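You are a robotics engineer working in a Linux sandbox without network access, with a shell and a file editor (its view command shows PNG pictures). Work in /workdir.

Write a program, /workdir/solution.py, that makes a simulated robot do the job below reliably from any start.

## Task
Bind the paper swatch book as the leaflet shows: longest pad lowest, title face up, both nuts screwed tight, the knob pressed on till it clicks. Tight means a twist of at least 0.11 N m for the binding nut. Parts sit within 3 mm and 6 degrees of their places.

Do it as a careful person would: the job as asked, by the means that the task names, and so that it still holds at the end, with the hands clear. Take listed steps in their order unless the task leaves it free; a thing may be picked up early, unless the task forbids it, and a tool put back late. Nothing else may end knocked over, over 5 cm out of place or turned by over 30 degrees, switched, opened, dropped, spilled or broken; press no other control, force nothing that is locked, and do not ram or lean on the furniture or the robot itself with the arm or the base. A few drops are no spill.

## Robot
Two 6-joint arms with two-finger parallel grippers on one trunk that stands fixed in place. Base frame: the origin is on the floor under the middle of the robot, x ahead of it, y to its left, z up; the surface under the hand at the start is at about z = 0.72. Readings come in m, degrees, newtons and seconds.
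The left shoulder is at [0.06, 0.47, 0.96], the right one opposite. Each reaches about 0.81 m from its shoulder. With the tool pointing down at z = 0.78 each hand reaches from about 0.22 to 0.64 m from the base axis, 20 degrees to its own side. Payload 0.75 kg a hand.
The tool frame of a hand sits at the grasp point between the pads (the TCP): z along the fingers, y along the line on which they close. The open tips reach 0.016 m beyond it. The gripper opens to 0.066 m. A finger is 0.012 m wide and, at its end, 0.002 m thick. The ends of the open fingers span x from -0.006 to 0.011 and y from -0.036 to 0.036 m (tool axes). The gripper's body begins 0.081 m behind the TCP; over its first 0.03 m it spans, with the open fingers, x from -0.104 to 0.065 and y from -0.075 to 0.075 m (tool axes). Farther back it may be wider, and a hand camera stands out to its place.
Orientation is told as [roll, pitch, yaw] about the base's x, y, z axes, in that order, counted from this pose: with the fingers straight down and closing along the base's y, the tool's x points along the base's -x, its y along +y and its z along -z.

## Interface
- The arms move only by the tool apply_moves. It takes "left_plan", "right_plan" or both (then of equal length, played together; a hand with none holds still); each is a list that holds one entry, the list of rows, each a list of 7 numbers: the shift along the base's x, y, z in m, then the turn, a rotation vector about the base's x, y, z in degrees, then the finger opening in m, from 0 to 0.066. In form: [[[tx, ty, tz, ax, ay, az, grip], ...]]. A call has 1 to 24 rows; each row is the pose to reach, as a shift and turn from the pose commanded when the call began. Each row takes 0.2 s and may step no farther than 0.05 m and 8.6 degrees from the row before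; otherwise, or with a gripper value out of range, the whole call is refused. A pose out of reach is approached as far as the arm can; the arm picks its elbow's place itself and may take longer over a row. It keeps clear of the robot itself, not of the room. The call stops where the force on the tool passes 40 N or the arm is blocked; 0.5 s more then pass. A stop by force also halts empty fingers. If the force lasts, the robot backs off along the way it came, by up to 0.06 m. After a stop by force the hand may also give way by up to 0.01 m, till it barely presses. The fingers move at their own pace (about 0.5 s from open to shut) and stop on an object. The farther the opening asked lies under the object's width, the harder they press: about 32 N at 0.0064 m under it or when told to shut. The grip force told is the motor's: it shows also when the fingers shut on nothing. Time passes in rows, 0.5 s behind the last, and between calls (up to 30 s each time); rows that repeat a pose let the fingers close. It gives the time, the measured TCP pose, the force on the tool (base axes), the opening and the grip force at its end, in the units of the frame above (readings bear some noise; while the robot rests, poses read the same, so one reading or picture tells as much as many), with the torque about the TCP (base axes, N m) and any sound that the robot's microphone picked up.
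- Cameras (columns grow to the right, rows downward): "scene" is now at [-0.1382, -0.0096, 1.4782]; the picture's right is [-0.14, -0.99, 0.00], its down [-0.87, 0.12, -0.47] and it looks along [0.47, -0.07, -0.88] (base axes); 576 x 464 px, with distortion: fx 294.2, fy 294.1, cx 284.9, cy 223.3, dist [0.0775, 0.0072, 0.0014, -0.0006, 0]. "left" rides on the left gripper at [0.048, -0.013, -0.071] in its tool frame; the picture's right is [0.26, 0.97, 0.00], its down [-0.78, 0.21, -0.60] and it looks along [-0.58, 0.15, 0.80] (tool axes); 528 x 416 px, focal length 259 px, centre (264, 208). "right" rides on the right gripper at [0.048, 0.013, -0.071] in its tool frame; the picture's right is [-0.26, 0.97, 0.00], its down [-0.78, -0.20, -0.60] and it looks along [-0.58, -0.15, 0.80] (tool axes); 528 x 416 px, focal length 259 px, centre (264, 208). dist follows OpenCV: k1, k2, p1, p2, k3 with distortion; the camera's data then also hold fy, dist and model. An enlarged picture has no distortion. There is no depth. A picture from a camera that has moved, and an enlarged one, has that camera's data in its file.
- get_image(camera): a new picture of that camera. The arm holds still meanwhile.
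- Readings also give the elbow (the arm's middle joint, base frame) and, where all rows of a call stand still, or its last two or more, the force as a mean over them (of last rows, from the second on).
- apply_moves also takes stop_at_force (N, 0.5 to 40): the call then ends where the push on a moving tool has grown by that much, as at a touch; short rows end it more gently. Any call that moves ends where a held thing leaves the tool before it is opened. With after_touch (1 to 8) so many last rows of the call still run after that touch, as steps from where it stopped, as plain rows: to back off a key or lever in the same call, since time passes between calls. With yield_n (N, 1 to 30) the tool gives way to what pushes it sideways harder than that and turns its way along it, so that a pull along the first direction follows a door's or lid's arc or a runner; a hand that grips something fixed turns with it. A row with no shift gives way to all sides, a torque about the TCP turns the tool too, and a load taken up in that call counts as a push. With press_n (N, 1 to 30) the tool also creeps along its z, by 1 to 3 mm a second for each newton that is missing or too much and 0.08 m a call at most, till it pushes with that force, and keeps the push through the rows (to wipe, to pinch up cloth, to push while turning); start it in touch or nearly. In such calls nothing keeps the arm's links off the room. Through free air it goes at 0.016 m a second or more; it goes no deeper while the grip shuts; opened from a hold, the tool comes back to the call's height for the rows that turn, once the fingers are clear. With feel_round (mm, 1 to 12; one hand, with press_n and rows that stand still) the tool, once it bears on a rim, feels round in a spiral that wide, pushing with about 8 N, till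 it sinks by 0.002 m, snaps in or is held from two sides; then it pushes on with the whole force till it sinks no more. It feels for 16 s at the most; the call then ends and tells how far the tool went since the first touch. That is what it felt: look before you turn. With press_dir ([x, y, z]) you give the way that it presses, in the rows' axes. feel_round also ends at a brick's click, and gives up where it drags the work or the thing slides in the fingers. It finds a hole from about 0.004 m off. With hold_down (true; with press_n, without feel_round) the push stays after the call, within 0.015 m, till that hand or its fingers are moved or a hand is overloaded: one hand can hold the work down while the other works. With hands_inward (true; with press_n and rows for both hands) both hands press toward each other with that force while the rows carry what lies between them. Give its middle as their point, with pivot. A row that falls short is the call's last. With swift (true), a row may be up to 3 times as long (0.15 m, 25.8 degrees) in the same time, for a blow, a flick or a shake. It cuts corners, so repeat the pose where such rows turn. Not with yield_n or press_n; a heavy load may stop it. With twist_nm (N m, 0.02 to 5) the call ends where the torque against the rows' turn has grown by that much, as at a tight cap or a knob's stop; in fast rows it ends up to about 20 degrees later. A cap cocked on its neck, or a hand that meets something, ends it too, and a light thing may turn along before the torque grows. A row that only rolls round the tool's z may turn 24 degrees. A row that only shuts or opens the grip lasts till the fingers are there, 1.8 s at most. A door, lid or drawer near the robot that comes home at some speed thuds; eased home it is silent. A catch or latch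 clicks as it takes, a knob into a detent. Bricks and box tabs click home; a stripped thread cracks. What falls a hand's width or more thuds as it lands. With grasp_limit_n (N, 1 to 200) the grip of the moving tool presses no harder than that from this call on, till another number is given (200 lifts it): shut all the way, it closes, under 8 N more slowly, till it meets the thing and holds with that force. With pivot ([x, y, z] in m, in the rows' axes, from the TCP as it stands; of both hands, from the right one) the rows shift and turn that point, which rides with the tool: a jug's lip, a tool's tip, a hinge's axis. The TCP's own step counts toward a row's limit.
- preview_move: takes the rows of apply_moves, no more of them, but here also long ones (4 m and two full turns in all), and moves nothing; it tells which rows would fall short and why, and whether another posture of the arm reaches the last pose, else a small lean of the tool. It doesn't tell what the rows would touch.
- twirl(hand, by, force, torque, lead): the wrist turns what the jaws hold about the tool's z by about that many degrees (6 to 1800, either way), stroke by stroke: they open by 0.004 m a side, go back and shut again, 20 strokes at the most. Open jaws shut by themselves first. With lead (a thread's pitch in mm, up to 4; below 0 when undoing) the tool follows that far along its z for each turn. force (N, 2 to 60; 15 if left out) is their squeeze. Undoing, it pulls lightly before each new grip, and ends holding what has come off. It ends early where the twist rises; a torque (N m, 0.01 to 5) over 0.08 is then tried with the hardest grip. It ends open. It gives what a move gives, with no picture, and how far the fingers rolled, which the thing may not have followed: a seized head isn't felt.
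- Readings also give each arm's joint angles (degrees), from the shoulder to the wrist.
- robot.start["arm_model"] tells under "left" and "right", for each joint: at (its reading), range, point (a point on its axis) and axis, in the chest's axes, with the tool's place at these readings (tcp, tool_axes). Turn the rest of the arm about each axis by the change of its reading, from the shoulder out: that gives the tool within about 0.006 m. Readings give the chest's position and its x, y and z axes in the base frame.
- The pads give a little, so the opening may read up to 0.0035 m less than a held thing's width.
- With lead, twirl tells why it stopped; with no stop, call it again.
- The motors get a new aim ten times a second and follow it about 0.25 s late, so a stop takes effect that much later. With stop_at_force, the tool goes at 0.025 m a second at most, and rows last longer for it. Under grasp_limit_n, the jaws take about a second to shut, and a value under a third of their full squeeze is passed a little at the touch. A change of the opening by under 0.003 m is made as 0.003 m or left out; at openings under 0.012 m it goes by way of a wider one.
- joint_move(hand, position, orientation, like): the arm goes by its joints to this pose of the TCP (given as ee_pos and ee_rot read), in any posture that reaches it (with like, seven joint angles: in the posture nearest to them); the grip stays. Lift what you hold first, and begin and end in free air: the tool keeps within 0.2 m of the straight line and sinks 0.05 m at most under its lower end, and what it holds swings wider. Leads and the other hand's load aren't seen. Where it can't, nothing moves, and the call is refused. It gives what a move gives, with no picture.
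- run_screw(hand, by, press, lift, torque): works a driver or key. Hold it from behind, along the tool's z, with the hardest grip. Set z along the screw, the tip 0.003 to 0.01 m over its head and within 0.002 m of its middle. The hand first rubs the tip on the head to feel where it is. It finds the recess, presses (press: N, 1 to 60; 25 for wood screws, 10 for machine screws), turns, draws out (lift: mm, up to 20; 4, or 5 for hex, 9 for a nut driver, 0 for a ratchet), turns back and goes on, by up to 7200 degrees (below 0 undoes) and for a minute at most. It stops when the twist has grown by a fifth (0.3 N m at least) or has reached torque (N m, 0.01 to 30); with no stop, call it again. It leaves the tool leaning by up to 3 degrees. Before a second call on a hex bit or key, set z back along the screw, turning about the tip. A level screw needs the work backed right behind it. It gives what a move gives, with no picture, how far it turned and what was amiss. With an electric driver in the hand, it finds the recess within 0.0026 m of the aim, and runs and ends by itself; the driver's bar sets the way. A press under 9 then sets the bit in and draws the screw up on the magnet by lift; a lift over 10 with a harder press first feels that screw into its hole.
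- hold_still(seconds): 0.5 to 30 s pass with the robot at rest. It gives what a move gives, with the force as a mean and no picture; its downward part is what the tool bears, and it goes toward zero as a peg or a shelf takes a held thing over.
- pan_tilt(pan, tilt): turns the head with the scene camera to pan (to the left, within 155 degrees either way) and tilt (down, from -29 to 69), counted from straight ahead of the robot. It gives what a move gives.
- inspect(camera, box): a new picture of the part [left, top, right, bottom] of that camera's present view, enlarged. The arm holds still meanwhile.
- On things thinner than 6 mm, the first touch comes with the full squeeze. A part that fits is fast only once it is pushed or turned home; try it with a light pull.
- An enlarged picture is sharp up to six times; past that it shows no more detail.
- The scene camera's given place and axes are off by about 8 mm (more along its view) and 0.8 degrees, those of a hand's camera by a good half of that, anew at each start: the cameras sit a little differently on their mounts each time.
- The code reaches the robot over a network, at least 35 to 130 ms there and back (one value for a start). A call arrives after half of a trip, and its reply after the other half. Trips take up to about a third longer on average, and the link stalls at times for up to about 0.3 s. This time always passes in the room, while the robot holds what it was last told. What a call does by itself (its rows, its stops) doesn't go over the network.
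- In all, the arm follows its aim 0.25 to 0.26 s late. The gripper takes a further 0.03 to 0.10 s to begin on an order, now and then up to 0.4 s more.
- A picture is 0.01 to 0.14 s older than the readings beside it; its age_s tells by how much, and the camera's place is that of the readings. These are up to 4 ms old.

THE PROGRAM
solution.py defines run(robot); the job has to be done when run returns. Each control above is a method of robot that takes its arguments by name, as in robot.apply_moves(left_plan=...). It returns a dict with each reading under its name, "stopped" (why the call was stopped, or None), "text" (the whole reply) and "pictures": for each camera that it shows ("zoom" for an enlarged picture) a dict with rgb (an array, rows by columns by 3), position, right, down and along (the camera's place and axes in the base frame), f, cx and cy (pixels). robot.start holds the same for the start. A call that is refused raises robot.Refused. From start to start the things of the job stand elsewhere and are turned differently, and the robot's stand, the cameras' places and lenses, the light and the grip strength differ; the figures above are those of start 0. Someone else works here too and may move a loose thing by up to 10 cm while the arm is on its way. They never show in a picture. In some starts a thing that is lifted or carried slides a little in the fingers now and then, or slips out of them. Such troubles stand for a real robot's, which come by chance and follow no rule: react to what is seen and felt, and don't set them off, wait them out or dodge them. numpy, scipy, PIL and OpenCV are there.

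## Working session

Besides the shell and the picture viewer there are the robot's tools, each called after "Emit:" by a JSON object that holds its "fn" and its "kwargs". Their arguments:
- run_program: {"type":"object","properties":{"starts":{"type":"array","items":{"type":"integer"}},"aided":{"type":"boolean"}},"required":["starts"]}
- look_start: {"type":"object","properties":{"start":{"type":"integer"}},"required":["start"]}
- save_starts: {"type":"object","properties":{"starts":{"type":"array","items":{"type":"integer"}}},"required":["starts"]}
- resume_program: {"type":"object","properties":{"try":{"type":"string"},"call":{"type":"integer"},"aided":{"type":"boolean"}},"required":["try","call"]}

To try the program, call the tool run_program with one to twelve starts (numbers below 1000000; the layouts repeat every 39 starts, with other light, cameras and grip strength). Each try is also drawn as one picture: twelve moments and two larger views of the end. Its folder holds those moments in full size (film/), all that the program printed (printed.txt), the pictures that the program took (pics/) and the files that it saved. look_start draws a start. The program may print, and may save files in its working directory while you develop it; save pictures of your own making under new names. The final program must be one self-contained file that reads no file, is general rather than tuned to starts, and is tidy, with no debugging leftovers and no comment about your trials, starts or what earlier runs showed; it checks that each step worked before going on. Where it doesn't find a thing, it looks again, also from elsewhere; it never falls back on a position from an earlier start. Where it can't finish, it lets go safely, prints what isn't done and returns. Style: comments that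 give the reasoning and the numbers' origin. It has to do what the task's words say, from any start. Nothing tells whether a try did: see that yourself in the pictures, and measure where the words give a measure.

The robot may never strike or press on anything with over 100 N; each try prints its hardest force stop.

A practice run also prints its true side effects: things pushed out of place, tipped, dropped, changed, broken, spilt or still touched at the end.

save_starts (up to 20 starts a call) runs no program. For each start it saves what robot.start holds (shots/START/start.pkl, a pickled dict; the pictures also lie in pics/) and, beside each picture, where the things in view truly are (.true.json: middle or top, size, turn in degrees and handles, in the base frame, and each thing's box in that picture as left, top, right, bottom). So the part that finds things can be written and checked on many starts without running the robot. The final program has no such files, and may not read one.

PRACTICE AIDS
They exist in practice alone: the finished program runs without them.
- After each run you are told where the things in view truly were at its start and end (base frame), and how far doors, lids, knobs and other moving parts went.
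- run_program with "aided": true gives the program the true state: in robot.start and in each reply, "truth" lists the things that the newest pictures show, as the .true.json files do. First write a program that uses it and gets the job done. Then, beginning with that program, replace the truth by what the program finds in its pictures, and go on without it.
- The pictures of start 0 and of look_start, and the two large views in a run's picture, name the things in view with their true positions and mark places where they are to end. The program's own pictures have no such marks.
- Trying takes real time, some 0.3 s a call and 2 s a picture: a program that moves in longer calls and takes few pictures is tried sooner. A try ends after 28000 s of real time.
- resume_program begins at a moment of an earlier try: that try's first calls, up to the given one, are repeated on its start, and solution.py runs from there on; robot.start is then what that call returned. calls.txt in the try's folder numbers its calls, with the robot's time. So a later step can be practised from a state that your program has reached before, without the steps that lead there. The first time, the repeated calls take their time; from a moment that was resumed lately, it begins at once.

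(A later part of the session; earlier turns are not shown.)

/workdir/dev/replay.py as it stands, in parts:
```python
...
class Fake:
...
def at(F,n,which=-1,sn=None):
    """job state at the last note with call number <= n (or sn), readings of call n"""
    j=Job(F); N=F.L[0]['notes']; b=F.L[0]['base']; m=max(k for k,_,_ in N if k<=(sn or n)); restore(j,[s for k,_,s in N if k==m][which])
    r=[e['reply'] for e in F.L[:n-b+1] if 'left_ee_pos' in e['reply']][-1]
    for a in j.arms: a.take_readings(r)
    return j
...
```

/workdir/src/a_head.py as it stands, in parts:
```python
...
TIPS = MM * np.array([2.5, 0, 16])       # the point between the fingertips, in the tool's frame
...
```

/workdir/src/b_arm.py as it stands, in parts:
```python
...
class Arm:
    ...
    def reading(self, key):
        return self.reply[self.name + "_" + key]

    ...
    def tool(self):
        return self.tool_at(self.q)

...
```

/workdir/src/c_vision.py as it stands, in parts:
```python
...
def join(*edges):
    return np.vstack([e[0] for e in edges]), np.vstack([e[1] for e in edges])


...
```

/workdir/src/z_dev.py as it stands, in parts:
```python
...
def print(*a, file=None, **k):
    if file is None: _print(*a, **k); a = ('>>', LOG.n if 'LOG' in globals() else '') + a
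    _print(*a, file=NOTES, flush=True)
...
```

Emit:
{"fn": "run_program", "kwargs": {"starts": [8,20,31,36], "aided": true}}

```text
start 8: the program ran to its end; ended at 1773 s after 1036 calls; force stops 0; side effects: none; picture: runs/041_start8/film.png
truly, at the start (base frame, m): swatch pad middle [0.341, 0.147, 0.741], turned -90.0 degrees; swatch pad middle [0.337, -0.209, 0.741], turned -90.0 degrees; swatch pad middle [0.333, -0.385, 0.741], turned -90.0 degrees; swatch pad middle [0.329, 0.235, 0.741], turned -90.0 degrees; swatch pad middle [0.325, 0.059, 0.741], turned -90.0 degrees; swatch pad middle [0.321, -0.297, 0.741], turned -90.0 degrees; swatch pad middle [0.503, 0.235, 0.741], turned -90.0 degrees; swatch pad middle [0.507, 0.059, 0.741], turned -90.0 degrees; swatch pad middle [0.511, -0.297, 0.741], turned -90.0 degrees; front cover middle [0.516, -0.209, 0.74], turned -90.0 degrees; spine strip middle [0.52, 0.147, 0.74], turned -90.0 degrees; binding nut middle [0.585, 0.109, 0.726], turned -94.0 degrees; binding nut middle [0.415, -0.143, 0.735], turned -150.0 degrees; pull knob middle [0.575, -0.057, 0.728], turned -138.0 degrees; posted back cover middle [0.39, -0.075, 0.758], turned -90.0 degrees; swatch kit board middle [0.41, -0.075, 0.729], turned -90.0 degrees
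truly, at the end (base frame, m): swatch pad middle [0.406, -0.076, 0.737], turned -90.0 degrees; swatch pad middle [0.41, -0.075, 0.741], turned -91.0 degrees; swatch pad middle [0.414, -0.076, 0.745], turned -90.0 degrees; swatch pad middle [0.418, -0.075, 0.749], turned -91.0 degrees; swatch pad middle [0.422, -0.074, 0.753], turned -91.0 degrees; swatch pad middle [0.426, -0.074, 0.757], turned -91.0 degrees; swatch pad middle [0.43, -0.074, 0.761], turned -92.0 degrees; swatch pad middle [0.434, -0.074, 0.765], turned -92.0 degrees; swatch pad middle [0.438, -0.074, 0.769], turned -92.0 degrees; front cover middle [0.442, -0.074, 0.772], turned -91.0 degrees; spine strip middle [0.464, -0.075, 0.775], turned -91.0 degrees; binding nut middle [0.465, -0.06, 0.783], turned -122.0 degrees; binding nut middle [0.464, -0.09, 0.783], turned -17.0 degrees; pull knob middle [0.318, -0.075, 0.744], turned 101.0 degrees; posted back cover middle [0.391, -0.075, 0.758], turned -90.0 degrees; swatch kit board middle [0.41, -0.075, 0.729], turned -90.0 degrees
truly, parts that move: embossing roller carrier plate slides from 0 (shut) to 250 (open) mm: 0 at the start, 0 to 0 on the way, 0 at the end
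The first nut is screwed down, with a twist of 0.07 N m.
The second nut is screwed down, with a twist of 0.22 N m.
1012 HEARD snap
Not done: the first nut may not be tight enough.
cpu 65

start 20: the program ran to its end; ended at 1511 s after 977 calls; force stops 0; side effects: none; picture: runs/041_start20/film.png
truly, at the start (base frame, m): swatch pad middle [0.391, 0.197, 0.741], turned -90.0 degrees; swatch pad middle [0.387, -0.159, 0.741], turned -90.0 degrees; swatch pad middle [0.383, -0.335, 0.741], turned -90.0 degrees; swatch pad middle [0.379, 0.285, 0.741], turned -90.0 degrees; swatch pad middle [0.375, 0.109, 0.741], turned -90.0 degrees; swatch pad middle [0.371, -0.247, 0.741], turned -90.0 degrees; swatch pad middle [0.553, 0.285, 0.741], turned -90.0 degrees; swatch pad middle [0.557, 0.109, 0.741], turned -90.0 degrees; swatch pad middle [0.561, -0.247, 0.741], turned -90.0 degrees; front cover middle [0.566, -0.159, 0.74], turned -90.0 degrees; spine strip middle [0.57, 0.197, 0.74], turned -90.0 degrees; binding nut middle [0.45, -0.079, 0.735], turned 150.0 degrees; binding nut middle [0.553, 0.039, 0.735], turned -134.0 degrees; pull knob middle [0.521, -0.076, 0.737], turned -100.0 degrees; posted back cover middle [0.44, -0.025, 0.758], turned -90.0 degrees; swatch kit board middle [0.46, -0.025, 0.729], turned -90.0 degrees
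truly, at the end (base frame, m): swatch pad middle [0.456, -0.023, 0.737], turned -91.0 degrees; swatch pad middle [0.459, -0.024, 0.741], turned -91.0 degrees; swatch pad middle [0.464, -0.024, 0.745], turned -91.0 degrees; swatch pad middle [0.468, -0.024, 0.749], turned -91.0 degrees; swatch pad middle [0.472, -0.024, 0.753], turned -91.0 degrees; swatch pad middle [0.476, -0.024, 0.757], turned -91.0 degrees; swatch pad middle [0.48, -0.024, 0.761], turned -91.0 degrees; swatch pad middle [0.484, -0.024, 0.765], turned -90.0 degrees; swatch pad middle [0.488, -0.024, 0.769], turned -90.0 degrees; front cover middle [0.493, -0.024, 0.772], turned -90.0 degrees; spine strip middle [0.515, -0.025, 0.775], turned -91.0 degrees; binding nut middle [0.515, -0.01, 0.783], turned 130.0 degrees; binding nut middle [0.502, 0.034, 0.735], turned -172.0 degrees; pull knob middle [0.522, -0.076, 0.737], turned -100.0 degrees
the fingers closed to 0.0 mm on the spine strip; trying again
The first nut is screwed down, with a twist of 0.14 N m.
the place for the second nut is not seen; trying again
the place for the second nut is not seen; trying again
the place for the second nut is not seen; trying again
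the place for the second nut is not seen; trying again
the place for the second nut is not seen; trying again
the place for the second nut is not seen; trying again
the place for the second nut is not seen; trying again
the second nut is not where it was seen; trying again
the place for the second nut is not seen; trying again
the second nut is not where it was seen; trying again
Stopped: the second nut could not be fitted.
Not done: the second nut is not fitted, the knob is not fitted.
cpu 67

start 31: the program ran to its end; ended at 886 s after 582 calls; force stops 0; side effects: none; picture: runs/041_start31/film.png
truly, at the start (base frame, m): swatch pad middle [0.391, 0.147, 0.741], turned -90.0 degrees; swatch pad middle [0.387, -0.209, 0.741], turned -90.0 degrees; swatch pad middle [0.383, -0.385, 0.741], turned -90.0 degrees; swatch pad middle [0.379, 0.235, 0.741], turned -90.0 degrees; swatch pad middle [0.375, 0.059, 0.741], turned -90.0 degrees; swatch pad middle [0.371, -0.297, 0.741], turned -90.0 degrees; swatch pad middle [0.553, 0.235, 0.741], turned -90.0 degrees; swatch pad middle [0.557, 0.059, 0.741], turned -90.0 degrees; swatch pad middle [0.561, -0.297, 0.741], turned -90.0 degrees; front cover middle [0.566, -0.209, 0.74], turned -90.0 degrees; spine strip middle [0.57, 0.147, 0.74], turned -90.0 degrees; binding nut middle [0.629, -0.047, 0.726], turned -144.0 degrees; binding nut middle [0.477, -0.291, 0.735], turned 89.0 degrees; pull knob middle [0.56, -0.364, 0.737], turned -131.0 degrees; posted back cover middle [0.44, -0.075, 0.758], turned -90.0 degrees; swatch kit board middle [0.46, -0.075, 0.729], turned -90.0 degrees
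truly, at the end (base frame, m): swatch pad middle [0.456, -0.075, 0.737], turned -90.0 degrees; swatch pad middle [0.46, -0.074, 0.741], turned -91.0 degrees; swatch pad middle [0.464, -0.074, 0.745], turned -91.0 degrees; swatch pad middle [0.468, -0.074, 0.749], turned -91.0 degrees; swatch pad middle [0.472, -0.076, 0.752], turned -90.0 degrees; swatch pad middle [0.476, -0.075, 0.756], turned -90.0 degrees; swatch pad middle [0.479, -0.076, 0.76], turned -89.0 degrees; swatch pad middle [0.484, -0.076, 0.764], turned -90.0 degrees; swatch pad middle [0.488, -0.076, 0.768], turned -90.0 degrees; front cover middle [0.493, -0.075, 0.772], turned -90.0 degrees; spine strip middle [0.515, -0.075, 0.775], turned -90.0 degrees; binding nut middle [0.477, -0.291, 0.735], turned 89.0 degrees; pull knob middle [0.56, -0.364, 0.737], turned -131.0 degrees; posted back cover middle [0.441, -0.075, 0.758], turned -90.0 degrees
truly, parts that move: embossing roller carrier plate slides from 0 (shut) to 250 (open) mm: 0 at the start, 0 to 0 on the way, 0 at the end
217 STOPPED in row 9 (right hand): the held thing left the tool; the comma
the 118 mm pad is no longer between the fingers; trying again
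the first nut is not where it was seen; trying again
no way found to bring the first nut to its place; trying again
no way found to bring the first nut to its place; trying again
no way found to bring the first nut to its place; trying again
no way found to bring the first nut to its place; trying again
no way found to bring the first nut to its place; trying again
no way found to bring the first nut to its place; trying again
no way found to bring the first nut to its place; trying again
no way found to bring the first nut to its place; trying again
no way found to bring the first nut to its place; trying again
Stopped: the first nut could not be fitted.
Not done: the first nut is not fitted, the second nut is not fitted, the knob is not fitted.
cpu 75

start 36: the program ran to its end; ended at 750 s after 594 calls; force stops 0; side effects: sb back tipped; sb nut0 is still touched; picture: runs/041_start36/film.png
truly, at the start (base frame, m): swatch pad middle [0.391, 0.197, 0.741], turned -90.0 degrees; swatch pad middle [0.387, -0.159, 0.741], turned -90.0 degrees; swatch pad middle [0.383, -0.335, 0.741], turned -90.0 degrees; swatch pad middle [0.379, 0.285, 0.741], turned -90.0 degrees; swatch pad middle [0.375, 0.109, 0.741], turned -90.0 degrees; swatch pad middle [0.371, -0.247, 0.741], turned -90.0 degrees; swatch pad middle [0.553, 0.285, 0.741], turned -90.0 degrees; swatch pad middle [0.557, 0.109, 0.741], turned -90.0 degrees; swatch pad middle [0.561, -0.247, 0.741], turned -90.0 degrees; front cover middle [0.566, -0.159, 0.74], turned -90.0 degrees; spine strip middle [0.57, 0.197, 0.74], turned -90.0 degrees; binding nut middle [0.657, 0.1, 0.726], turned 88.0 degrees; binding nut middle [0.567, -0.04, 0.735], turned -128.0 degrees;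 posted back cover middle [0.44, -0.025, 0.758], turned -90.0 degrees; swatch kit board middle [0.46, -0.025, 0.729], turned -90.0 degrees
truly, at the end (base frame, m): swatch pad middle [0.274, 0.423, 0.885], turned 102.0 degrees; swatch pad middle [0.274, 0.423, 0.891], turned 102.0 degrees; swatch pad middle [0.273, 0.423, 0.897], turned 102.0 degrees; swatch pad middle [0.273, 0.424, 0.902], turned 102.0 degrees; swatch pad middle [0.273, 0.424, 0.908], turned 102.0 degrees; swatch pad middle [0.272, 0.425, 0.913], turned 102.0 degrees; swatch pad middle [0.272, 0.425, 0.919], turned 102.0 degrees; swatch pad middle [0.272, 0.425, 0.925], turned 102.0 degrees; swatch pad middle [0.272, 0.426, 0.93], turned 102.0 degrees; front cover middle [0.27, 0.426, 0.936], turned 102.0 degrees; spine strip middle [0.256, 0.424, 0.953], turned 102.0 degrees; binding nut middle [0.268, 0.413, 0.965], turned 117.0 degrees; binding nut middle [0.567, -0.04, 0.735], turned -128.0 degrees; posted back cover middle [0.298, 0.428, 0.891], turned 102.0 degrees
the place for the first nut is not seen; trying again
Stopped: something keeps the left hand from coming down.
Not done: the first nut is not fitted, the second nut is not fitted, the knob is not fitted.
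cpu 41
```

```bash
cd /workdir; echo ==36; grep -n "fitted spine" -A70 runs/041_start36/notes.txt | cut -d- -f2- | cut -c1-170
```

```text
==36
170:546 fitted spine 
546 plan first  l(661,93,719 y-22|x-1 h0 l40 lo9.0 o29 c0.7) l(517,-14,776 y-68|x-1 h0 l40 lo9.0 o29 c0.0)
549 confirm first  [659.8 95.0 719.1|0.0 0.0 -22.5] 0.95
555 confirm first  [659.4 95.3 719.1|0.0 0.0 -22.5] 0.97
557 confirm first  [659.5 95.1 719.5|0.0 0.0 -22.5] 0.95
559 grip first  14.4mm [-3.5 -0.1 -1.1|0.0 0.6 -0.1]
563 held first  [511.9 4.1 791.4|0.2 -0.1 -68.3] 0.88 [1.3 -0.1 0.0|-0.0 0.0 -0.0]
563 book first  [517.4 -28.0 727.2|0.0 -0.0 -0.4] 0.98 0.98
569 felt first  [1.8 5.6 0. ] [-3.7, 2.5, 5.3]
572 held first  [512.0 4.0 794.7|0.3 -0.4 -68.0] 0.82 [0.0 -0.0 0.0|-0.0 0.0 -0.0]
572 book first  [517.2 -28.4 727.2|0.0 -0.0 -0.4] 0.97 0.97
575 entered first  [-0.2 -0.1 4.6] [ 2.5 1. -1. ] [-4.2, 3.6, 4.8]
580 entered first  [-0.6 -0.  3.2] [2. 1.5 0.1] [-7.4, 6.6, 6.5]
585 entered first  [-0.6 0.2 2.7] [0.9 0.5 0.1] [-4.9, 4.5, 7.7]
588 held first  [511.2 6.8 792.9|0.2 -0.0 -67.7] 0.79 [-1.2 0.0 0.0|-0.0 -0.0 0.0]
588 book first  [514.9 -26.4 727.2|0.0 -0.0 -0.4] 0.12 0.98
>> 588 the place for the first nut is not seen; trying again
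590 held first  [518.8 20.8 785.5|-0.5 -4.0 -82.3] 0.92 [-0.5 -0.0 -0.0|0.0 0.0 0.0]
>> 592 Stopped: something keeps the left hand from coming down.
>> 594 Not done: the first nut is not fitted, the second nut is not fitted, the knob is not fitted.
>> 594 cpu 41
```

View /workdir/runs/041_start36/film.png

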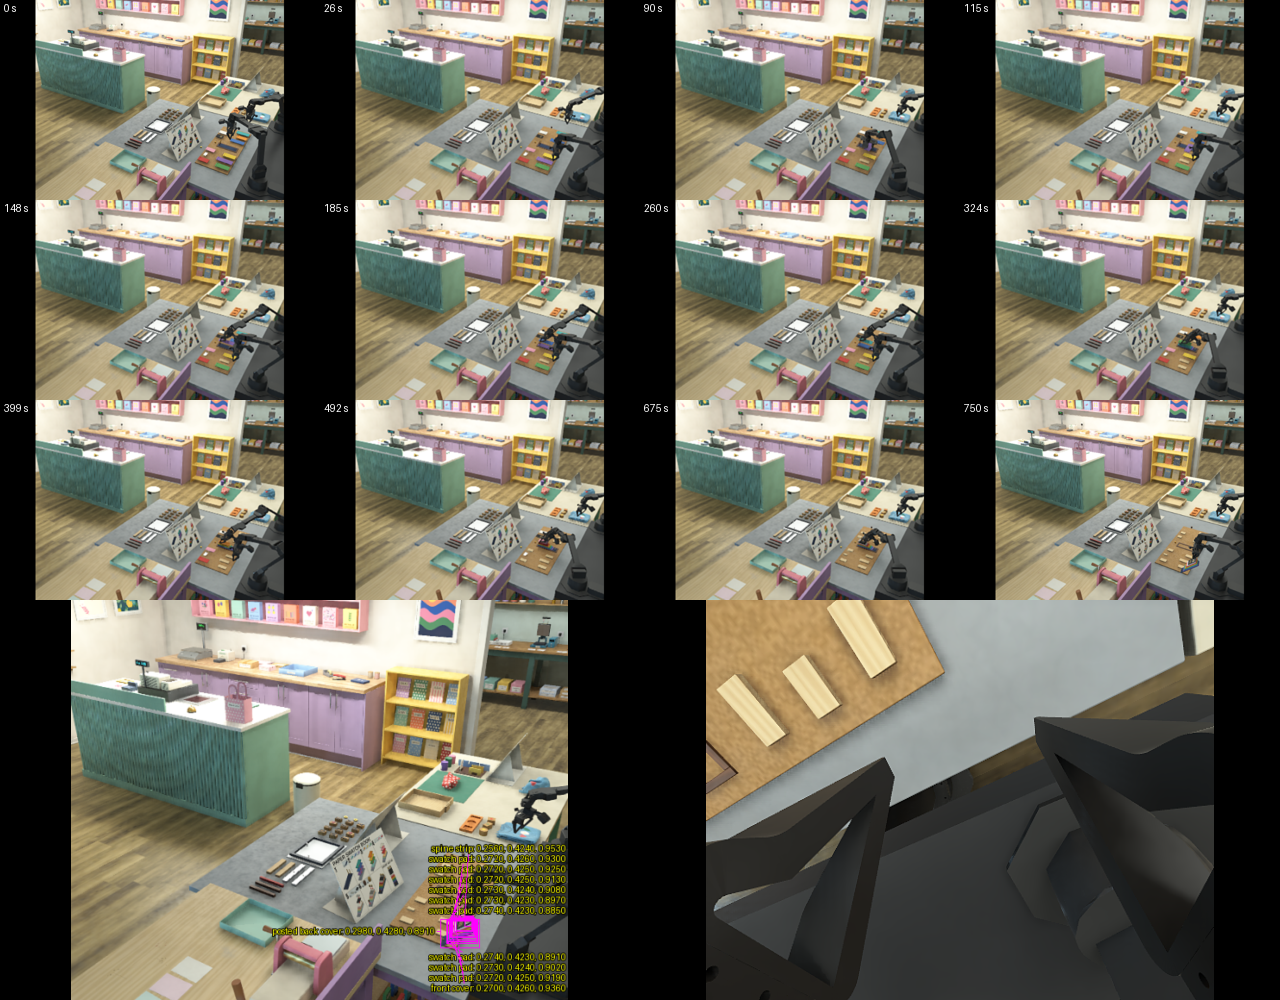

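```bash
cd /workdir; cat > dev/t31.py <<'E'
exec(open('/workdir/dev/replay.py').read())
np.set_printoptions(precision=1,suppress=True,linewidth=200)
F=Fake(sys.argv[1],False); a,b=int(sys.argv[2]),int(sys.argv[3]); base=F.L[0]['base']; names=sys.argv[4].split(',')
for n in range(a,min(b+1,len(F.L)+base)):
    e=F.L[n-base]; r=e['reply']; k=e['k']
    T=' '.join('%s%s t%d'%(t['name'][:3],[round(x*1e3) for x in t['centre']],t['tilt']) for t in r.get('truth',[]) if any(w in t['name'] for w in names))
    if 'left_ee_pos' not in r: print(n,e['fn'],T); continue
    j=at(F,n); arm=j.arms['right_plan' in k or k.get('hand')=='right']
    print(n,arm.name[0],arm.tool(TIPS)*1e3,'F',arm.reading('ft_force'),'w%.1f'%(arm.reading('grip_width')*1e3),T)
E
python3 dev/t31.py 041_start36 555 590 nut,strip; ls runs/041_start36/pics | tail -30 | tr '\n' ' '
```

```text
555 get_image spi[515, -24, 775] t0 bin[657, 100, 726] t0 bin[567, -40, 735] t0
556 l [659.9  94.4 731.2] F [-9.0, 6.0, 4.3] w29.3 spi[515, -24, 775] t0 bin[657, 100, 726] t0 bin[567, -40, 735] t0
557 get_image spi[515, -24, 775] t0 bin[657, 100, 726] t0 bin[567, -40, 735] t0
558 l [661.6  93.8 732.6] F [-2.2, 1.9, 2.9] w14.8 spi[515, -24, 775] t0 bin[657, 99, 726] t0 bin[567, -40, 735] t0
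559 l [662.   94.2 732.9] F [2.3, -2.3, 1.2] w14.4 spi[515, -24, 775] t0 bin[658, 99, 727] t0 bin[567, -40, 735] t0
560 l [595.1  54.3 764.5] F [11.6, -8.1, -5.8] w14.4 spi[515, -24, 775] t0 bin[596, 54, 764] t75 bin[567, -40, 735] t0
561 l [517.2   4.6 814. ] F [9.6, -7.4, -3.8] w14.4 spi[515, -24, 775] t0 bin[515, 10, 809] t10 bin[567, -40, 735] t0
562 l [512.6   2.7 804.7] F [0.3, -1.0, 2.7] w14.4 spi[515, -24, 775] t0 bin[509, 7, 799] t0 bin[567, -40, 735] t0
563 inspect spi[515, -24, 775] t0 bin[509, 7, 799] t0 bin[567, -40, 735] t0
564 l [519.5 -14.1 809.6] F [-8.9, 8.6, 2.8] w14.4 spi[515, -24, 775] t0 bin[516, -9, 804] t0 bin[567, -40, 735] t0
565 l [524.2 -12.3 806.6] F [-7.3, 5.4, 2.2] w14.4 spi[515, -24, 775] t0 bin[521, -7, 801] t0 bin[567, -40, 735] t0
566 l [524.  -12.8 813.1] F [10.8, -7.3, -3.8] w14.4 spi[515, -24, 775] t0 bin[521, -8, 807] t0 bin[567, -40, 735] t0
567 l [523.6 -13.4 805.3] F [2.0, -1.6, 3.6] w14.4 spi[515, -24, 775] t0 bin[520, -9, 800] t1 bin[567, -40, 735] t0
568 l [523.5 -13.6 798.3] F [-7.9, 5.2, 4.3] w14.4 spi[515, -24, 775] t0 bin[520, -8, 793] t0 bin[567, -40, 735] t0
569 l [524.  -14.  798.3] F [-3.7, 2.5, 5.3] w14.4 spi[515, -24, 775] t0 bin[521, -9, 793] t0 bin[567, -40, 735] t0
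570 l [523.  -14.2 810. ] F [10.1, -9.0, -5.2] w14.4 spi[515, -24, 775] t0 bin[520, -9, 804] t0 bin[567, -40, 735] t0
571 l [512.6   2.7 807.9] F [9.1, -9.0, -4.0] w14.4 spi[515, -24, 775] t0 bin[509, 8, 802] t0 bin[567, -40, 735] t0
572 inspect spi[515, -24, 775] t0 bin[509, 8, 803] t0 bin[567, -40, 735] t0
573 l [517.5 -14.2 807.5] F [-8.4, 8.5, 2.3] w14.4 spi[515, -24, 775] t0 bin[514, -9, 802] t0 bin[567, -40, 735] t0
574 l [517.9 -14.7 802.8] F [-7.7, 6.9, 2.1] w14.4 spi[515, -24, 775] t0 bin[515, -10, 797] t0 bin[567, -40, 735] t0
575 l [519.9 -16.7 797.3] F [-4.2, 3.6, 4.8] w14.4 spi[515, -24, 775] t0 bin[516, -11, 792] t9 bin[567, -40, 735] t0
576 l [518.8 -16.7 810.2] F [9.4, -7.4, -4.9] w14.4 spi[515, -26, 775] t0 bin[515, -10, 805] t3 bin[567, -40, 735] t0
577 l [518.5 -15.8 803.1] F [1.1, -1.5, 2.7] w14.4 spi[515, -26, 775] t0 bin[515, -9, 797] t3 bin[567, -40, 735] t0
578 l [516.8 -14.4 807.1] F [3.8, -4.0, -4.8] w14.4 spi[515, -26, 775] t0 bin[513, -8, 802] t2 bin[567, -40, 735] t0
579 l [517.8 -14.2 801.4] F [-9.6, 7.0, 2.4] w14.4 spi[515, -26, 775] t0 bin[514, -8, 796] t3 bin[567, -40, 735] t0
580 l [520.1 -16.  798.4] F [-7.4, 6.6, 6.5] w14.4 spi[515, -26, 775] t0 bin[517, -10, 793] t3 bin[567, -40, 735] t0
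581 l [519.8 -16.9 811.1] F [8.7, -7.3, -4.9] w14.4 spi[515, -26, 775] t0 bin[516, -10, 805] t3 bin[567, -40, 735] t0
582 l [519.5 -14.3 803.4] F [1.3, -0.9, 2.2] w14.4 spi[515, -26, 775] t0 bin[516, -8, 798] t3 bin[567, -40, 735] t0
583 l [518.7 -14.3 808.3] F [7.2, -4.9, -5.2] w14.4 spi[515, -26, 775] t0 bin[515, -8, 803] t3 bin[567, -40, 735] t0
584 l [518.  -14.1 801. ] F [-1.3, 1.5, 2.5] w14.4 spi[515, -26, 775] t0 bin[514, -8, 795] t3 bin[567, -40, 735] t0
585 l [518.8 -15.4 798.4] F [-4.9, 4.5, 7.7] w14.4 spi[515, -26, 775] t0 bin[515, -9, 793] t3 bin[567, -40, 735] t0
586 l [516.7 -13.9 804.5] F [11.0, -9.2, -7.1] w14.4 spi[515, -24, 785] t4 bin[514, -8, 799] t4 bin[567, -40, 735] t0
587 l [512.3   4.3 806.1] F [11.0, -9.6, -6.8] w14.4 spi[512, -8, 789] t11 bin[509, 9, 800] t11 bin[567, -40, 735] t0
588 inspect spi[512, -8, 789] t11 bin[509, 9, 800] t11 bin[567, -40, 735] t0
589 l [518.8  18.3 798.9] F [-8.0, 7.0, 19.5] w14.8 spi[519, 11, 780] t0 bin[515, 25, 794] t0 bin[567, -40, 735] t0
590 get_image spi[519, 11, 780] t0 bin[515, 25, 794] t0 bin[567, -40, 735] t0
500_zoom.json 500_zoom.png 501_right.json 501_right.png 542_right.json 542_right.png 546_left.json 546_left.png 557_left.json 557_left.png 564_left.json 564_left.png 568_zoom.json 568_zoom.png 592_left.json 592_left.png 595_left.json 595_left.png 601_left.json 601_left.png 603_left.json 603_left.png 609_zoom.json 609_zoom.png 619_zoom.json 619_zoom.png 635_zoom.json 635_zoom.png 637_left.json 637_left.png 
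```

```bash
cd /workdir; ls; ls src dev; wc -l src/*; cat build.sh; cat src/a_head.py src/b_arm.py
```

```text
__pycache__
build.sh
dev
m1.png
mont.py
pics
runs
shots
solution.py
src
start0
truthtab.py
tt.txt
v.png
v1.png
v2.png
dev:
a2.py
a3.py
a4.py
a5.py
a6.py
a7.py
a8.py
arm.py
b1.py
b2.py
b3.py
calls.py
ctl.py
devcal.py
e1.py
e10.py
e11.py
e12.py
e13.py
e14.py
e2.py
e3.py
e4.py
e5.py
e6.py
e7.py
e8.py
e9.py
g1.py
g2.pkl
g2.py
g3.py
g4.pkl
g4.py
g5.py
k1.py
k2.py
kin.py
lag.py
lag2.py
lag3.py
mock.py
n1.py
n2.py
n3.py
n4.py
n5.py
n6.py
n7.py
nlib.py
r1.py
replay.py
s1.py
sheet.py
t1.py
t10.py
t11.py
t12.py
t13.py
t14.py
t15.py
t16.py
t17.py
t18.py
t19.py
t2.py
t20.py
t21.py
t22.py
t23.py
t24.py
t25.py
t26.py
t27.py
t28.py
t29.py
t3.py
t30.py
t31.py
t4.py
t5.pkl
t5.py
t6.py
t7.py
t8.py
t9.py
vis.py
xlib.py

src:
a_head.py
b_arm.py
c_vision.py
d_survey.py
e_kit.py
f_plan.py
g_job.py
z_dev.py
  142 src/a_head.py
  217 src/b_arm.py
  338 src/c_vision.py
   86 src/d_survey.py
  147 src/e_kit.py
  175 src/f_plan.py
  406 src/g_job.py
   79 src/z_dev.py
 1590 total
#!/bin/sh
# ./build.sh [final | dev/file.py]
cd /workdir
if [ "$1" = final ]; then cat src/[a-y]_*.py > solution.py; else cat src/[a-y]_*.py $1 src/z_dev.py > solution.py; fi
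python3 -m py_compile solution.py && wc -l solution.py
"""Bind the paper swatch book.

The hand cameras survey the kit, and the same pictures calibrate both arms. The right hand then
threads the pads (longest first), the front cover and the spine strip onto the posts, screws both
nuts tight and presses the knob on. What it cannot reach is first ferried to a free spot.
Lengths are in m and angles in radians unless a name or a comment says otherwise.
"""
import itertools
from collections import namedtuple

import cv2
import numpy as np
from scipy.ndimage import gaussian_filter1d, map_coordinates, maximum_filter
from scipy.optimize import least_squares
from scipy.spatial.transform import Rotation

MM = 0.001
DEG = np.pi / 180
UP = np.array([0.0, 0.0, 1.0])

# The kit's sizes, measured in hand camera pictures. Where the parts lie is always looked up.
WIDTH = 52 * MM                          # of every sheet
HEAD = 12 * MM                           # from the holes to the sheet's near end
HOLE_Y, HOLE_R = 15 * MM, 3.5 * MM
SHEETS = [("%d mm pad" % n, n * MM, 3.9 * MM) for n in range(142, 77, -8)] + [
    ("front cover", 68 * MM, 3 * MM), ("spine strip", 24 * MM, 3 * MM)]   # in the leaflet's order
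BACK_LENGTH, BACK_TOP = 172 * MM, 6 * MM
POST_TOP, POST_R = 57.8 * MM, 2.92 * MM
THREAD, PITCH = 6.4 * MM, MM             # a nut's way from where the thread takes it to its seat; M6
TIGHT = 0.11                             # N m, from the task
PIN_TOP, PIN_R, PIN_X = 16 * MM, 2.8 * MM, -148 * MM
JIG_X, JIG_HALF, JIG_TOP = -74 * MM, (98.2 * MM, 38.6 * MM), 4.5 * MM
BOARD_X, BOARD_HALF, BOARD_THICK = -54 * MM, (150 * MM, 370 * MM), 9 * MM
RISER_TOP, RISER_HALF = 10 * MM, 18 * MM   # the block that each sheet starts on, 0.6 of its length
WORKSPACE = np.array([(0.16, -0.68), (0.78, 0.58)])      # two corners of all that the arms reach
STAND_X, STAND_Z = 0.175, 0.835          # the front edge of the plate that carries the arms
TABLE_Z = 0.72                           # from the task; the survey refines it
# Round parts as (radius, height) from the foot upward.
POST_TIP = np.array([(POST_R, POST_TOP - 1.6 * MM), (2.03 * MM, POST_TOP)])
PIN = np.array([(PIN_R, BACK_TOP), (PIN_R, PIN_TOP - MM), (1.92 * MM, PIN_TOP)])
NUT = MM * np.array([(7.65, 0), (7.65, 12.8)])           # halfway up its knurls
KNOB_NECK = MM * np.array([(7.4, 0), (7.4, 9.5)])
KNOB_HEAD = MM * np.array([(7.4, 9.5), (8.5, 11.3), (9, 13.3), (8.8, 15.2), (8, 16.4), (6, 17)])
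NUT_BORE = 3.2 * MM

# The gripper, from the task's figures and the fingers' outline in the hand cameras.
TIPS = MM * np.array([2.5, 0, 16])       # the point between the fingertips, in the tool's frame
TIP_HALF = 5.1 * MM                      # half of a fingertip's width
OPEN = 66 * MM
DOWN = np.diag([-1.0, 1.0, -1.0])        # the tool's axes at roll = pitch = yaw = 0


class Trouble(Exception):
    """A step did not work out; the text tells what was seen or felt."""


class Lost(Trouble):
    """The part in work is not where it was thought to be."""


# ---------------------------------------------------------------------------------- geometry

def rot_x(a):
    return np.array([[1, 0, 0], [0, np.cos(a), -np.sin(a)], [0, np.sin(a), np.cos(a)]])


def rot_y(a):
    return np.array([[np.cos(a), 0, np.sin(a)], [0, 1, 0], [-np.sin(a), 0, np.cos(a)]])


def rot_z(a):
    return np.array([[np.cos(a), -np.sin(a), 0], [np.sin(a), np.cos(a), 0], [0, 0, 1]])


def rot(vector):
    return cv2.Rodrigues(np.asarray(vector, float))[0]


def rotvec(matrix):
    return Rotation.from_matrix(matrix).as_rotvec()


def unit(v):
    return v / np.maximum(np.linalg.norm(v, axis=-1, keepdims=True), 1e-12)


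def first(items):
    return items[0]


def grid(*axes):
    return np.array(list(itertools.product(*axes)), float)


class Pose:
    """A rigid motion. `a @ b` chains two of them, `a(points)` moves points."""

    def __init__(self, p=(0, 0, 0), R=np.eye(3)):
        self.p, self.R = np.array(p, float), R

    def __matmul__(self, other):
        return Pose(self(other.p), self.R @ other.R)

    def __call__(self, points):
        return np.asarray(points) @ self.R.T + self.p

    def inv(self):
        return Pose(-self.p @ self.R, self.R.T)

    def shifted(self, by):
        return Pose(self.p + by, self.R)

    def raised(self, by):
        return self.shifted(by * UP)

    @property
    def yaw(self):
        return np.arctan2(self.R[1, 0], self.R[0, 0])

    @property
    def tilt(self):
        return np.arccos(np.clip(self.R[2, 2], -1, 1))


def flat(x, y, z, yaw=0.0):
    return Pose((x, y, z), rot_z(yaw))


def hand_pose(tips, heading, lean):
    """The tool with its fingertips at `tips`, its camera on the side of `heading`, pointing that way by `lean`.

    The fingers close level and across the heading. A lean of about 30 degrees lets the camera look
    straight down on what they hold.
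    """
    R = rot_z(heading) @ rot_y(-lean) @ rot_x(np.pi)
    return Pose(tips - R @ TIPS, R)


def finger_points(opening, side, depths):
    """Corners of a finger's cross-sections at these depths behind its tip (tool frame)."""
    return TIPS + [(x * (TIP_HALF + 0.2 * d), side * (opening / 2 + y), -d) for d in depths
                   for x in (-1, 0, 1) for y in (0, max(2 * MM, 0.5 * MM + 0.4 * d))]

# -------------------------------------------------------------------------------------- arms

class Chain:
    """Closed-form kinematics of an arm: waist, shoulder, elbow and a spherical wrist."""
    JOINTS = [0, 1, 3, 4, 5, 6]          # the third of the seven readings is a fixed joint
    FLANGE = rot_y(-np.pi / 2) @ DOWN

    def __init__(self, model, chest):
        points = np.array(model["point"]) + chest
        upper = points[3] - points[1]
        self.shoulder = points[1]
        self.mirror = np.sign(model["axis"][0][2])       # the left arm's roll joints count back
        self.upper = np.linalg.norm(upper)
        self.crook = np.arccos(upper[2] / self.upper) - model["at"][1] * DEG
        self.fore = np.linalg.norm(points[5] - points[3])
        self.hand = np.linalg.norm(model["tcp"] + chest - points[5])
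        self.range = np.array(model["range"])[self.JOINTS] * DEG

    def forward(self, q):
        waist = rot_z(self.mirror * q[0])
        fore = waist @ rot_y(q[1] + q[2] - np.pi / 2)
        R = fore @ rot_x(self.mirror * q[3]) @ rot_y(q[4]) @ rot_x(self.mirror * q[5]) @ self.FLANGE
        elbow = self.shoulder + self.upper * (waist @ rot_y(q[1] + self.crook))[:, 2]
        return Pose(elbow + self.fore * fore[:, 0] + self.hand * R[:, 2], R)

    def wrist(self, tool):
        return tool.p - self.hand * tool.R[:, 2] - self.shoulder

    def inverse(self, tool):
        """The elbow-up joint angles for this pose; of a stretched arm if it is too far."""
        w = self.wrist(tool)
        d = min(np.linalg.norm(w), self.upper + self.fore - 1e-6)
        waist = np.arctan2(w[1], w[0])
        pitch = (np.arccos(unit(w)[2])
                 - np.arccos((self.upper ** 2 + d * d - self.fore ** 2) / (2 * self.upper * d)))
        bend = np.arccos((d * d - self.upper ** 2 - self.fore ** 2) / (2 * self.upper * self.fore))
        M = (rot_z(waist) @ rot_y(pitch + bend - np.pi / 2)).T @ tool.R @ self.FLANGE.T
        return np.array([self.mirror * waist, pitch - self.crook, bend + self.crook,
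                         self.mirror * np.arctan2(M[1, 0], -M[2, 0]), np.arccos(np.clip(M[0, 0], -1, 1)),
                         self.mirror * np.arctan2(M[0, 1], M[0, 2])])


class Arm:
    """One arm, moved in true coordinates.

    Two errors are made up for. The readings are off by an offset in each joint, and the camera
    sits off its told place: `calibration` holds both. And each soft joint rests behind its
    command, by one lag after moving up and by another after moving down: `lag` learns these.
    """
    TYPICAL_LAG = DEG * np.array([[-0.25, -1.7, -0.95, -0.2, -0.2, -0.38], [0.25, -0.4, -0.1, 0.1, 0.05, 0.36]])
    LAG_SPREAD = DEG * np.array([0.35, 0.7, 0.45, 0.25, 0.2, 0.25])
    STIFFNESS = 250                                      # N m per radian, of shoulder and elbow alike

    def __init__(self, robot, name):
        self.robot, self.name = robot, name
        self.chain = Chain(robot.start["arm_model"][name], np.array(robot.start["chest position"]))
        self.side = -self.chain.mirror                   # +1 for the left arm
        self.calibration = np.zeros(9)                   # joint offsets, then the camera's turn
        self.lag = self.TYPICAL_LAG.copy()
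        self.opening = OPEN
        self.part = self.held = None                     # what it holds, and that in the tool's frame
        self.heard = ""
        self.take_readings(robot.start)
        self.command, self.adrift = self.q, True         # adrift: the command is only guessed
        picture = robot.start["pictures"][name]
        u, _, v = np.linalg.svd(np.array([picture[k] for k in ("right", "down", "along")]).T)
        self.seat = self.chain.forward(self.q).inv() @ Pose(picture["position"], u @ v)

    def take_readings(self, reply):
        self.reply = reply
        self.heard += str(reply.get("heard", ""))
        R = Rotation.from_euler("xyz", self.reading("ee_rot"), degrees=True).as_matrix() @ DOWN
        self.q = self.chain.inverse(Pose(self.reading("ee_pos"), R))
        return reply

    def reading(self, key):
        return self.reply[self.name + "_" + key]

    @property
    def bears(self):
        """Whether something pushes the hand up. In free air the joints' friction shows as up to 4.5 N."""
        return self.reading("ft_force")[2] > 5

    def tool_at(self, q):
        return self.chain.forward(q + self.calibration[:6])

    @property
    def tool(self):
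        return self.tool_at(self.q)

    @property
    def mount(self):
        """The camera in the tool's frame. It is turned about the fingertips, whose place in its view is known."""
        return Pose(TIPS, rot(self.calibration[6:])) @ self.seat.shifted(-TIPS)

    def joints_for(self, tool):
        return self.chain.inverse(tool) - self.calibration[:6]

    def reaches(self, tool):
        """Within the joints' ranges, with room for the lag, and clear of both singular postures."""
        if np.linalg.norm(self.chain.wrist(tool)) > self.chain.upper + self.chain.fore:
            return False
        q = self.joints_for(tool)
        margin = DEG * np.array([3, 2, 0, 50, 3, 2.5])
        return bool(np.all(q > self.chain.range[:, 0] + margin) and np.all(q < self.chain.range[:, 1] - margin)
                    and q[2] - self.chain.crook > 20 * DEG and q[4] > 7 * DEG)

    def aim(self, q, way):
        """The command under which the joints come to rest at q, when they have moved this `way`."""
        return q + self.lag.mean(0) + np.clip(way / (0.06 * DEG), -1, 1) * (self.lag[1] - self.lag[0]) / 2

    def learn(self, way):
        """After a move through free air, the joints' distance from their command is their lag."""
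        # The two wrist rolls stand in for each other, the more so the straighter the wrist is.
        rolls = 0.2 * np.sin(self.q[4]) ** 2
        for lag, moved in zip(self.lag, (way < -0.06 * DEG, way > 0.06 * DEG)):
            lag += moved * [0.35, 0.35, 0.2, rolls, 0.15, rolls] * np.clip(self.command - self.q - lag, -0.6 * DEG, 0.6 * DEG)
        self.lag = np.clip(self.lag, self.TYPICAL_LAG - self.LAG_SPREAD, self.TYPICAL_LAG + self.LAG_SPREAD)

    def go(self, tool):
        """Move by the joints, from free air to free air."""
        way = self.joints_for(tool) - self.q
        self.command = self.aim(self.q + way, way)
        pose = self.chain.forward(self.command)
        self.take_readings(self.robot.joint_move(
            hand=self.name, position=pose.p.tolist(), like=np.insert(self.command / DEG, 2, 0).tolist(),
            orientation=Rotation.from_matrix(pose.R @ DOWN).as_euler("xyz", degrees=True).tolist()))
        self.adrift = False
        if not self.stopped():
            self.learn(way)

    def stopped(self):
        """After a stop the motors hold the arm where it is."""
        if self.reply["stopped"]:
            self.command, self.adrift = self.aim(self.q, np.zeros(6)), True
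        return self.reply["stopped"]

    def play(self, commands, **options):
        """Send joint commands as rows. Rows count from the last command, so that is kept track of."""
        steps = []
        for a, b in zip([self.command] + commands, commands):
            change = self.chain.forward(a).inv() @ self.chain.forward(b)
            n = 1 + int(max(np.linalg.norm(change.p) / (42 * MM), np.linalg.norm(rotvec(change.R)) / (8 * DEG)))
            steps += [a + (b - a) * (i + 1) / n for i in range(n)]
        for begin in range(0, len(steps), 24):
            start, rows = self.chain.forward(self.command), []
            for self.command in steps[begin:begin + 24]:
                pose = self.chain.forward(self.command)
                rows.append([*(pose.p - start.p), *(rotvec(pose.R @ start.R.T) / DEG), self.opening])
            self.take_readings(self.robot.apply_moves(**{self.name + "_plan": [np.array(rows).tolist()]}, **options))
            if self.stopped():
                break
        return self.reply

    def follow(self, tools, **options):
        path = [self.q] + [self.joints_for(tool) for tool in tools]
        return self.play([self.aim(b, (b - a) * len(tools)) for a, b in zip(path, path[1:])], **options)

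    def straight(self, goal, free=False):
        """Shift the tool along a straight line; gives how far above the goal it stays."""
        way, turns = goal.p - self.tool.p, self.joints_for(goal) - self.q
        n = 2 + int(np.linalg.norm(way) / (7 * MM))
        self.follow([goal.shifted(-way * i / n) for i in reversed(range(n))])
        if free and not self.bears and not self.adrift:
            self.learn(turns)
        return self.miss(goal)[2]

    def miss(self, goal):
        return self.tool(TIPS) - goal(TIPS)

    def settle(self, tool, within):
        """Come down on a pose in free air till it is hit closely: each approach scatters by about 0.6 mm."""
        for attempt in range(8):
            if self.miss(tool)[2] < 5 * MM:
                self.straight(tool.raised(7 * MM), True)
            if self.straight(tool, True) > 3 * MM and self.bears and attempt:
                raise Trouble("something keeps the %s hand from coming down" % self.name)
            if np.linalg.norm(self.miss(tool) * (1, 1, 0.4)) < within * (1 + 0.1 * attempt):
                break

    def touch_down(self, tool):
        """Come down on this pose and on, 2 mm at a time, till the hand no longer follows."""
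        before = np.inf
        for deeper in MM * np.arange(2, 13, 2):
            self.straight(tool.raised(-deeper))
            height = self.miss(tool)[2]
            if before - height < 0.6 * MM and height + deeper > 2 * MM:
                break
            before = height

    def push(self, forces):
        """Press straight down with each of these forces (N) in turn, for as long as the caller asks for more.

        A lower command alone would also push outward, so each joint is wound up by its own lever.
        """
        q = self.q
        levers = np.array([(self.tool(TIPS) - self.tool_at(q + nudge)(TIPS))[2] for nudge in 1e-5 * np.eye(6)]) / 1e-5
        for force in forces:
            yield self.play([self.aim(q, levers * (0, 1, 1, 0, 0, 0)) + force * levers / self.STIFFNESS] * 2)

    def fingers(self, opening, limit=200):
        """Open or shut the fingers; gives the opening that they reach."""
        self.opening = opening
        self.play([self.command] * 2, grasp_limit_n=limit)
        return self.reading("grip_width")

    def look(self, at=None, zoom=1.0):
        """A picture, enlarged round the point `at` if asked."""
        if zoom == 1:
            return View(self, self.robot.get_image(camera=self.name)["pictures"][self.name])
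        whole = View(self, self.robot.start["pictures"][self.name])
        half = whole.size / zoom / 2
        middle = np.clip(whole.project(at), half, whole.size - half)
        box = np.r_[middle - half, middle + half].astype(int).tolist()
        return View(self, self.robot.inspect(camera=self.name, box=box)["pictures"]["zoom"])
```

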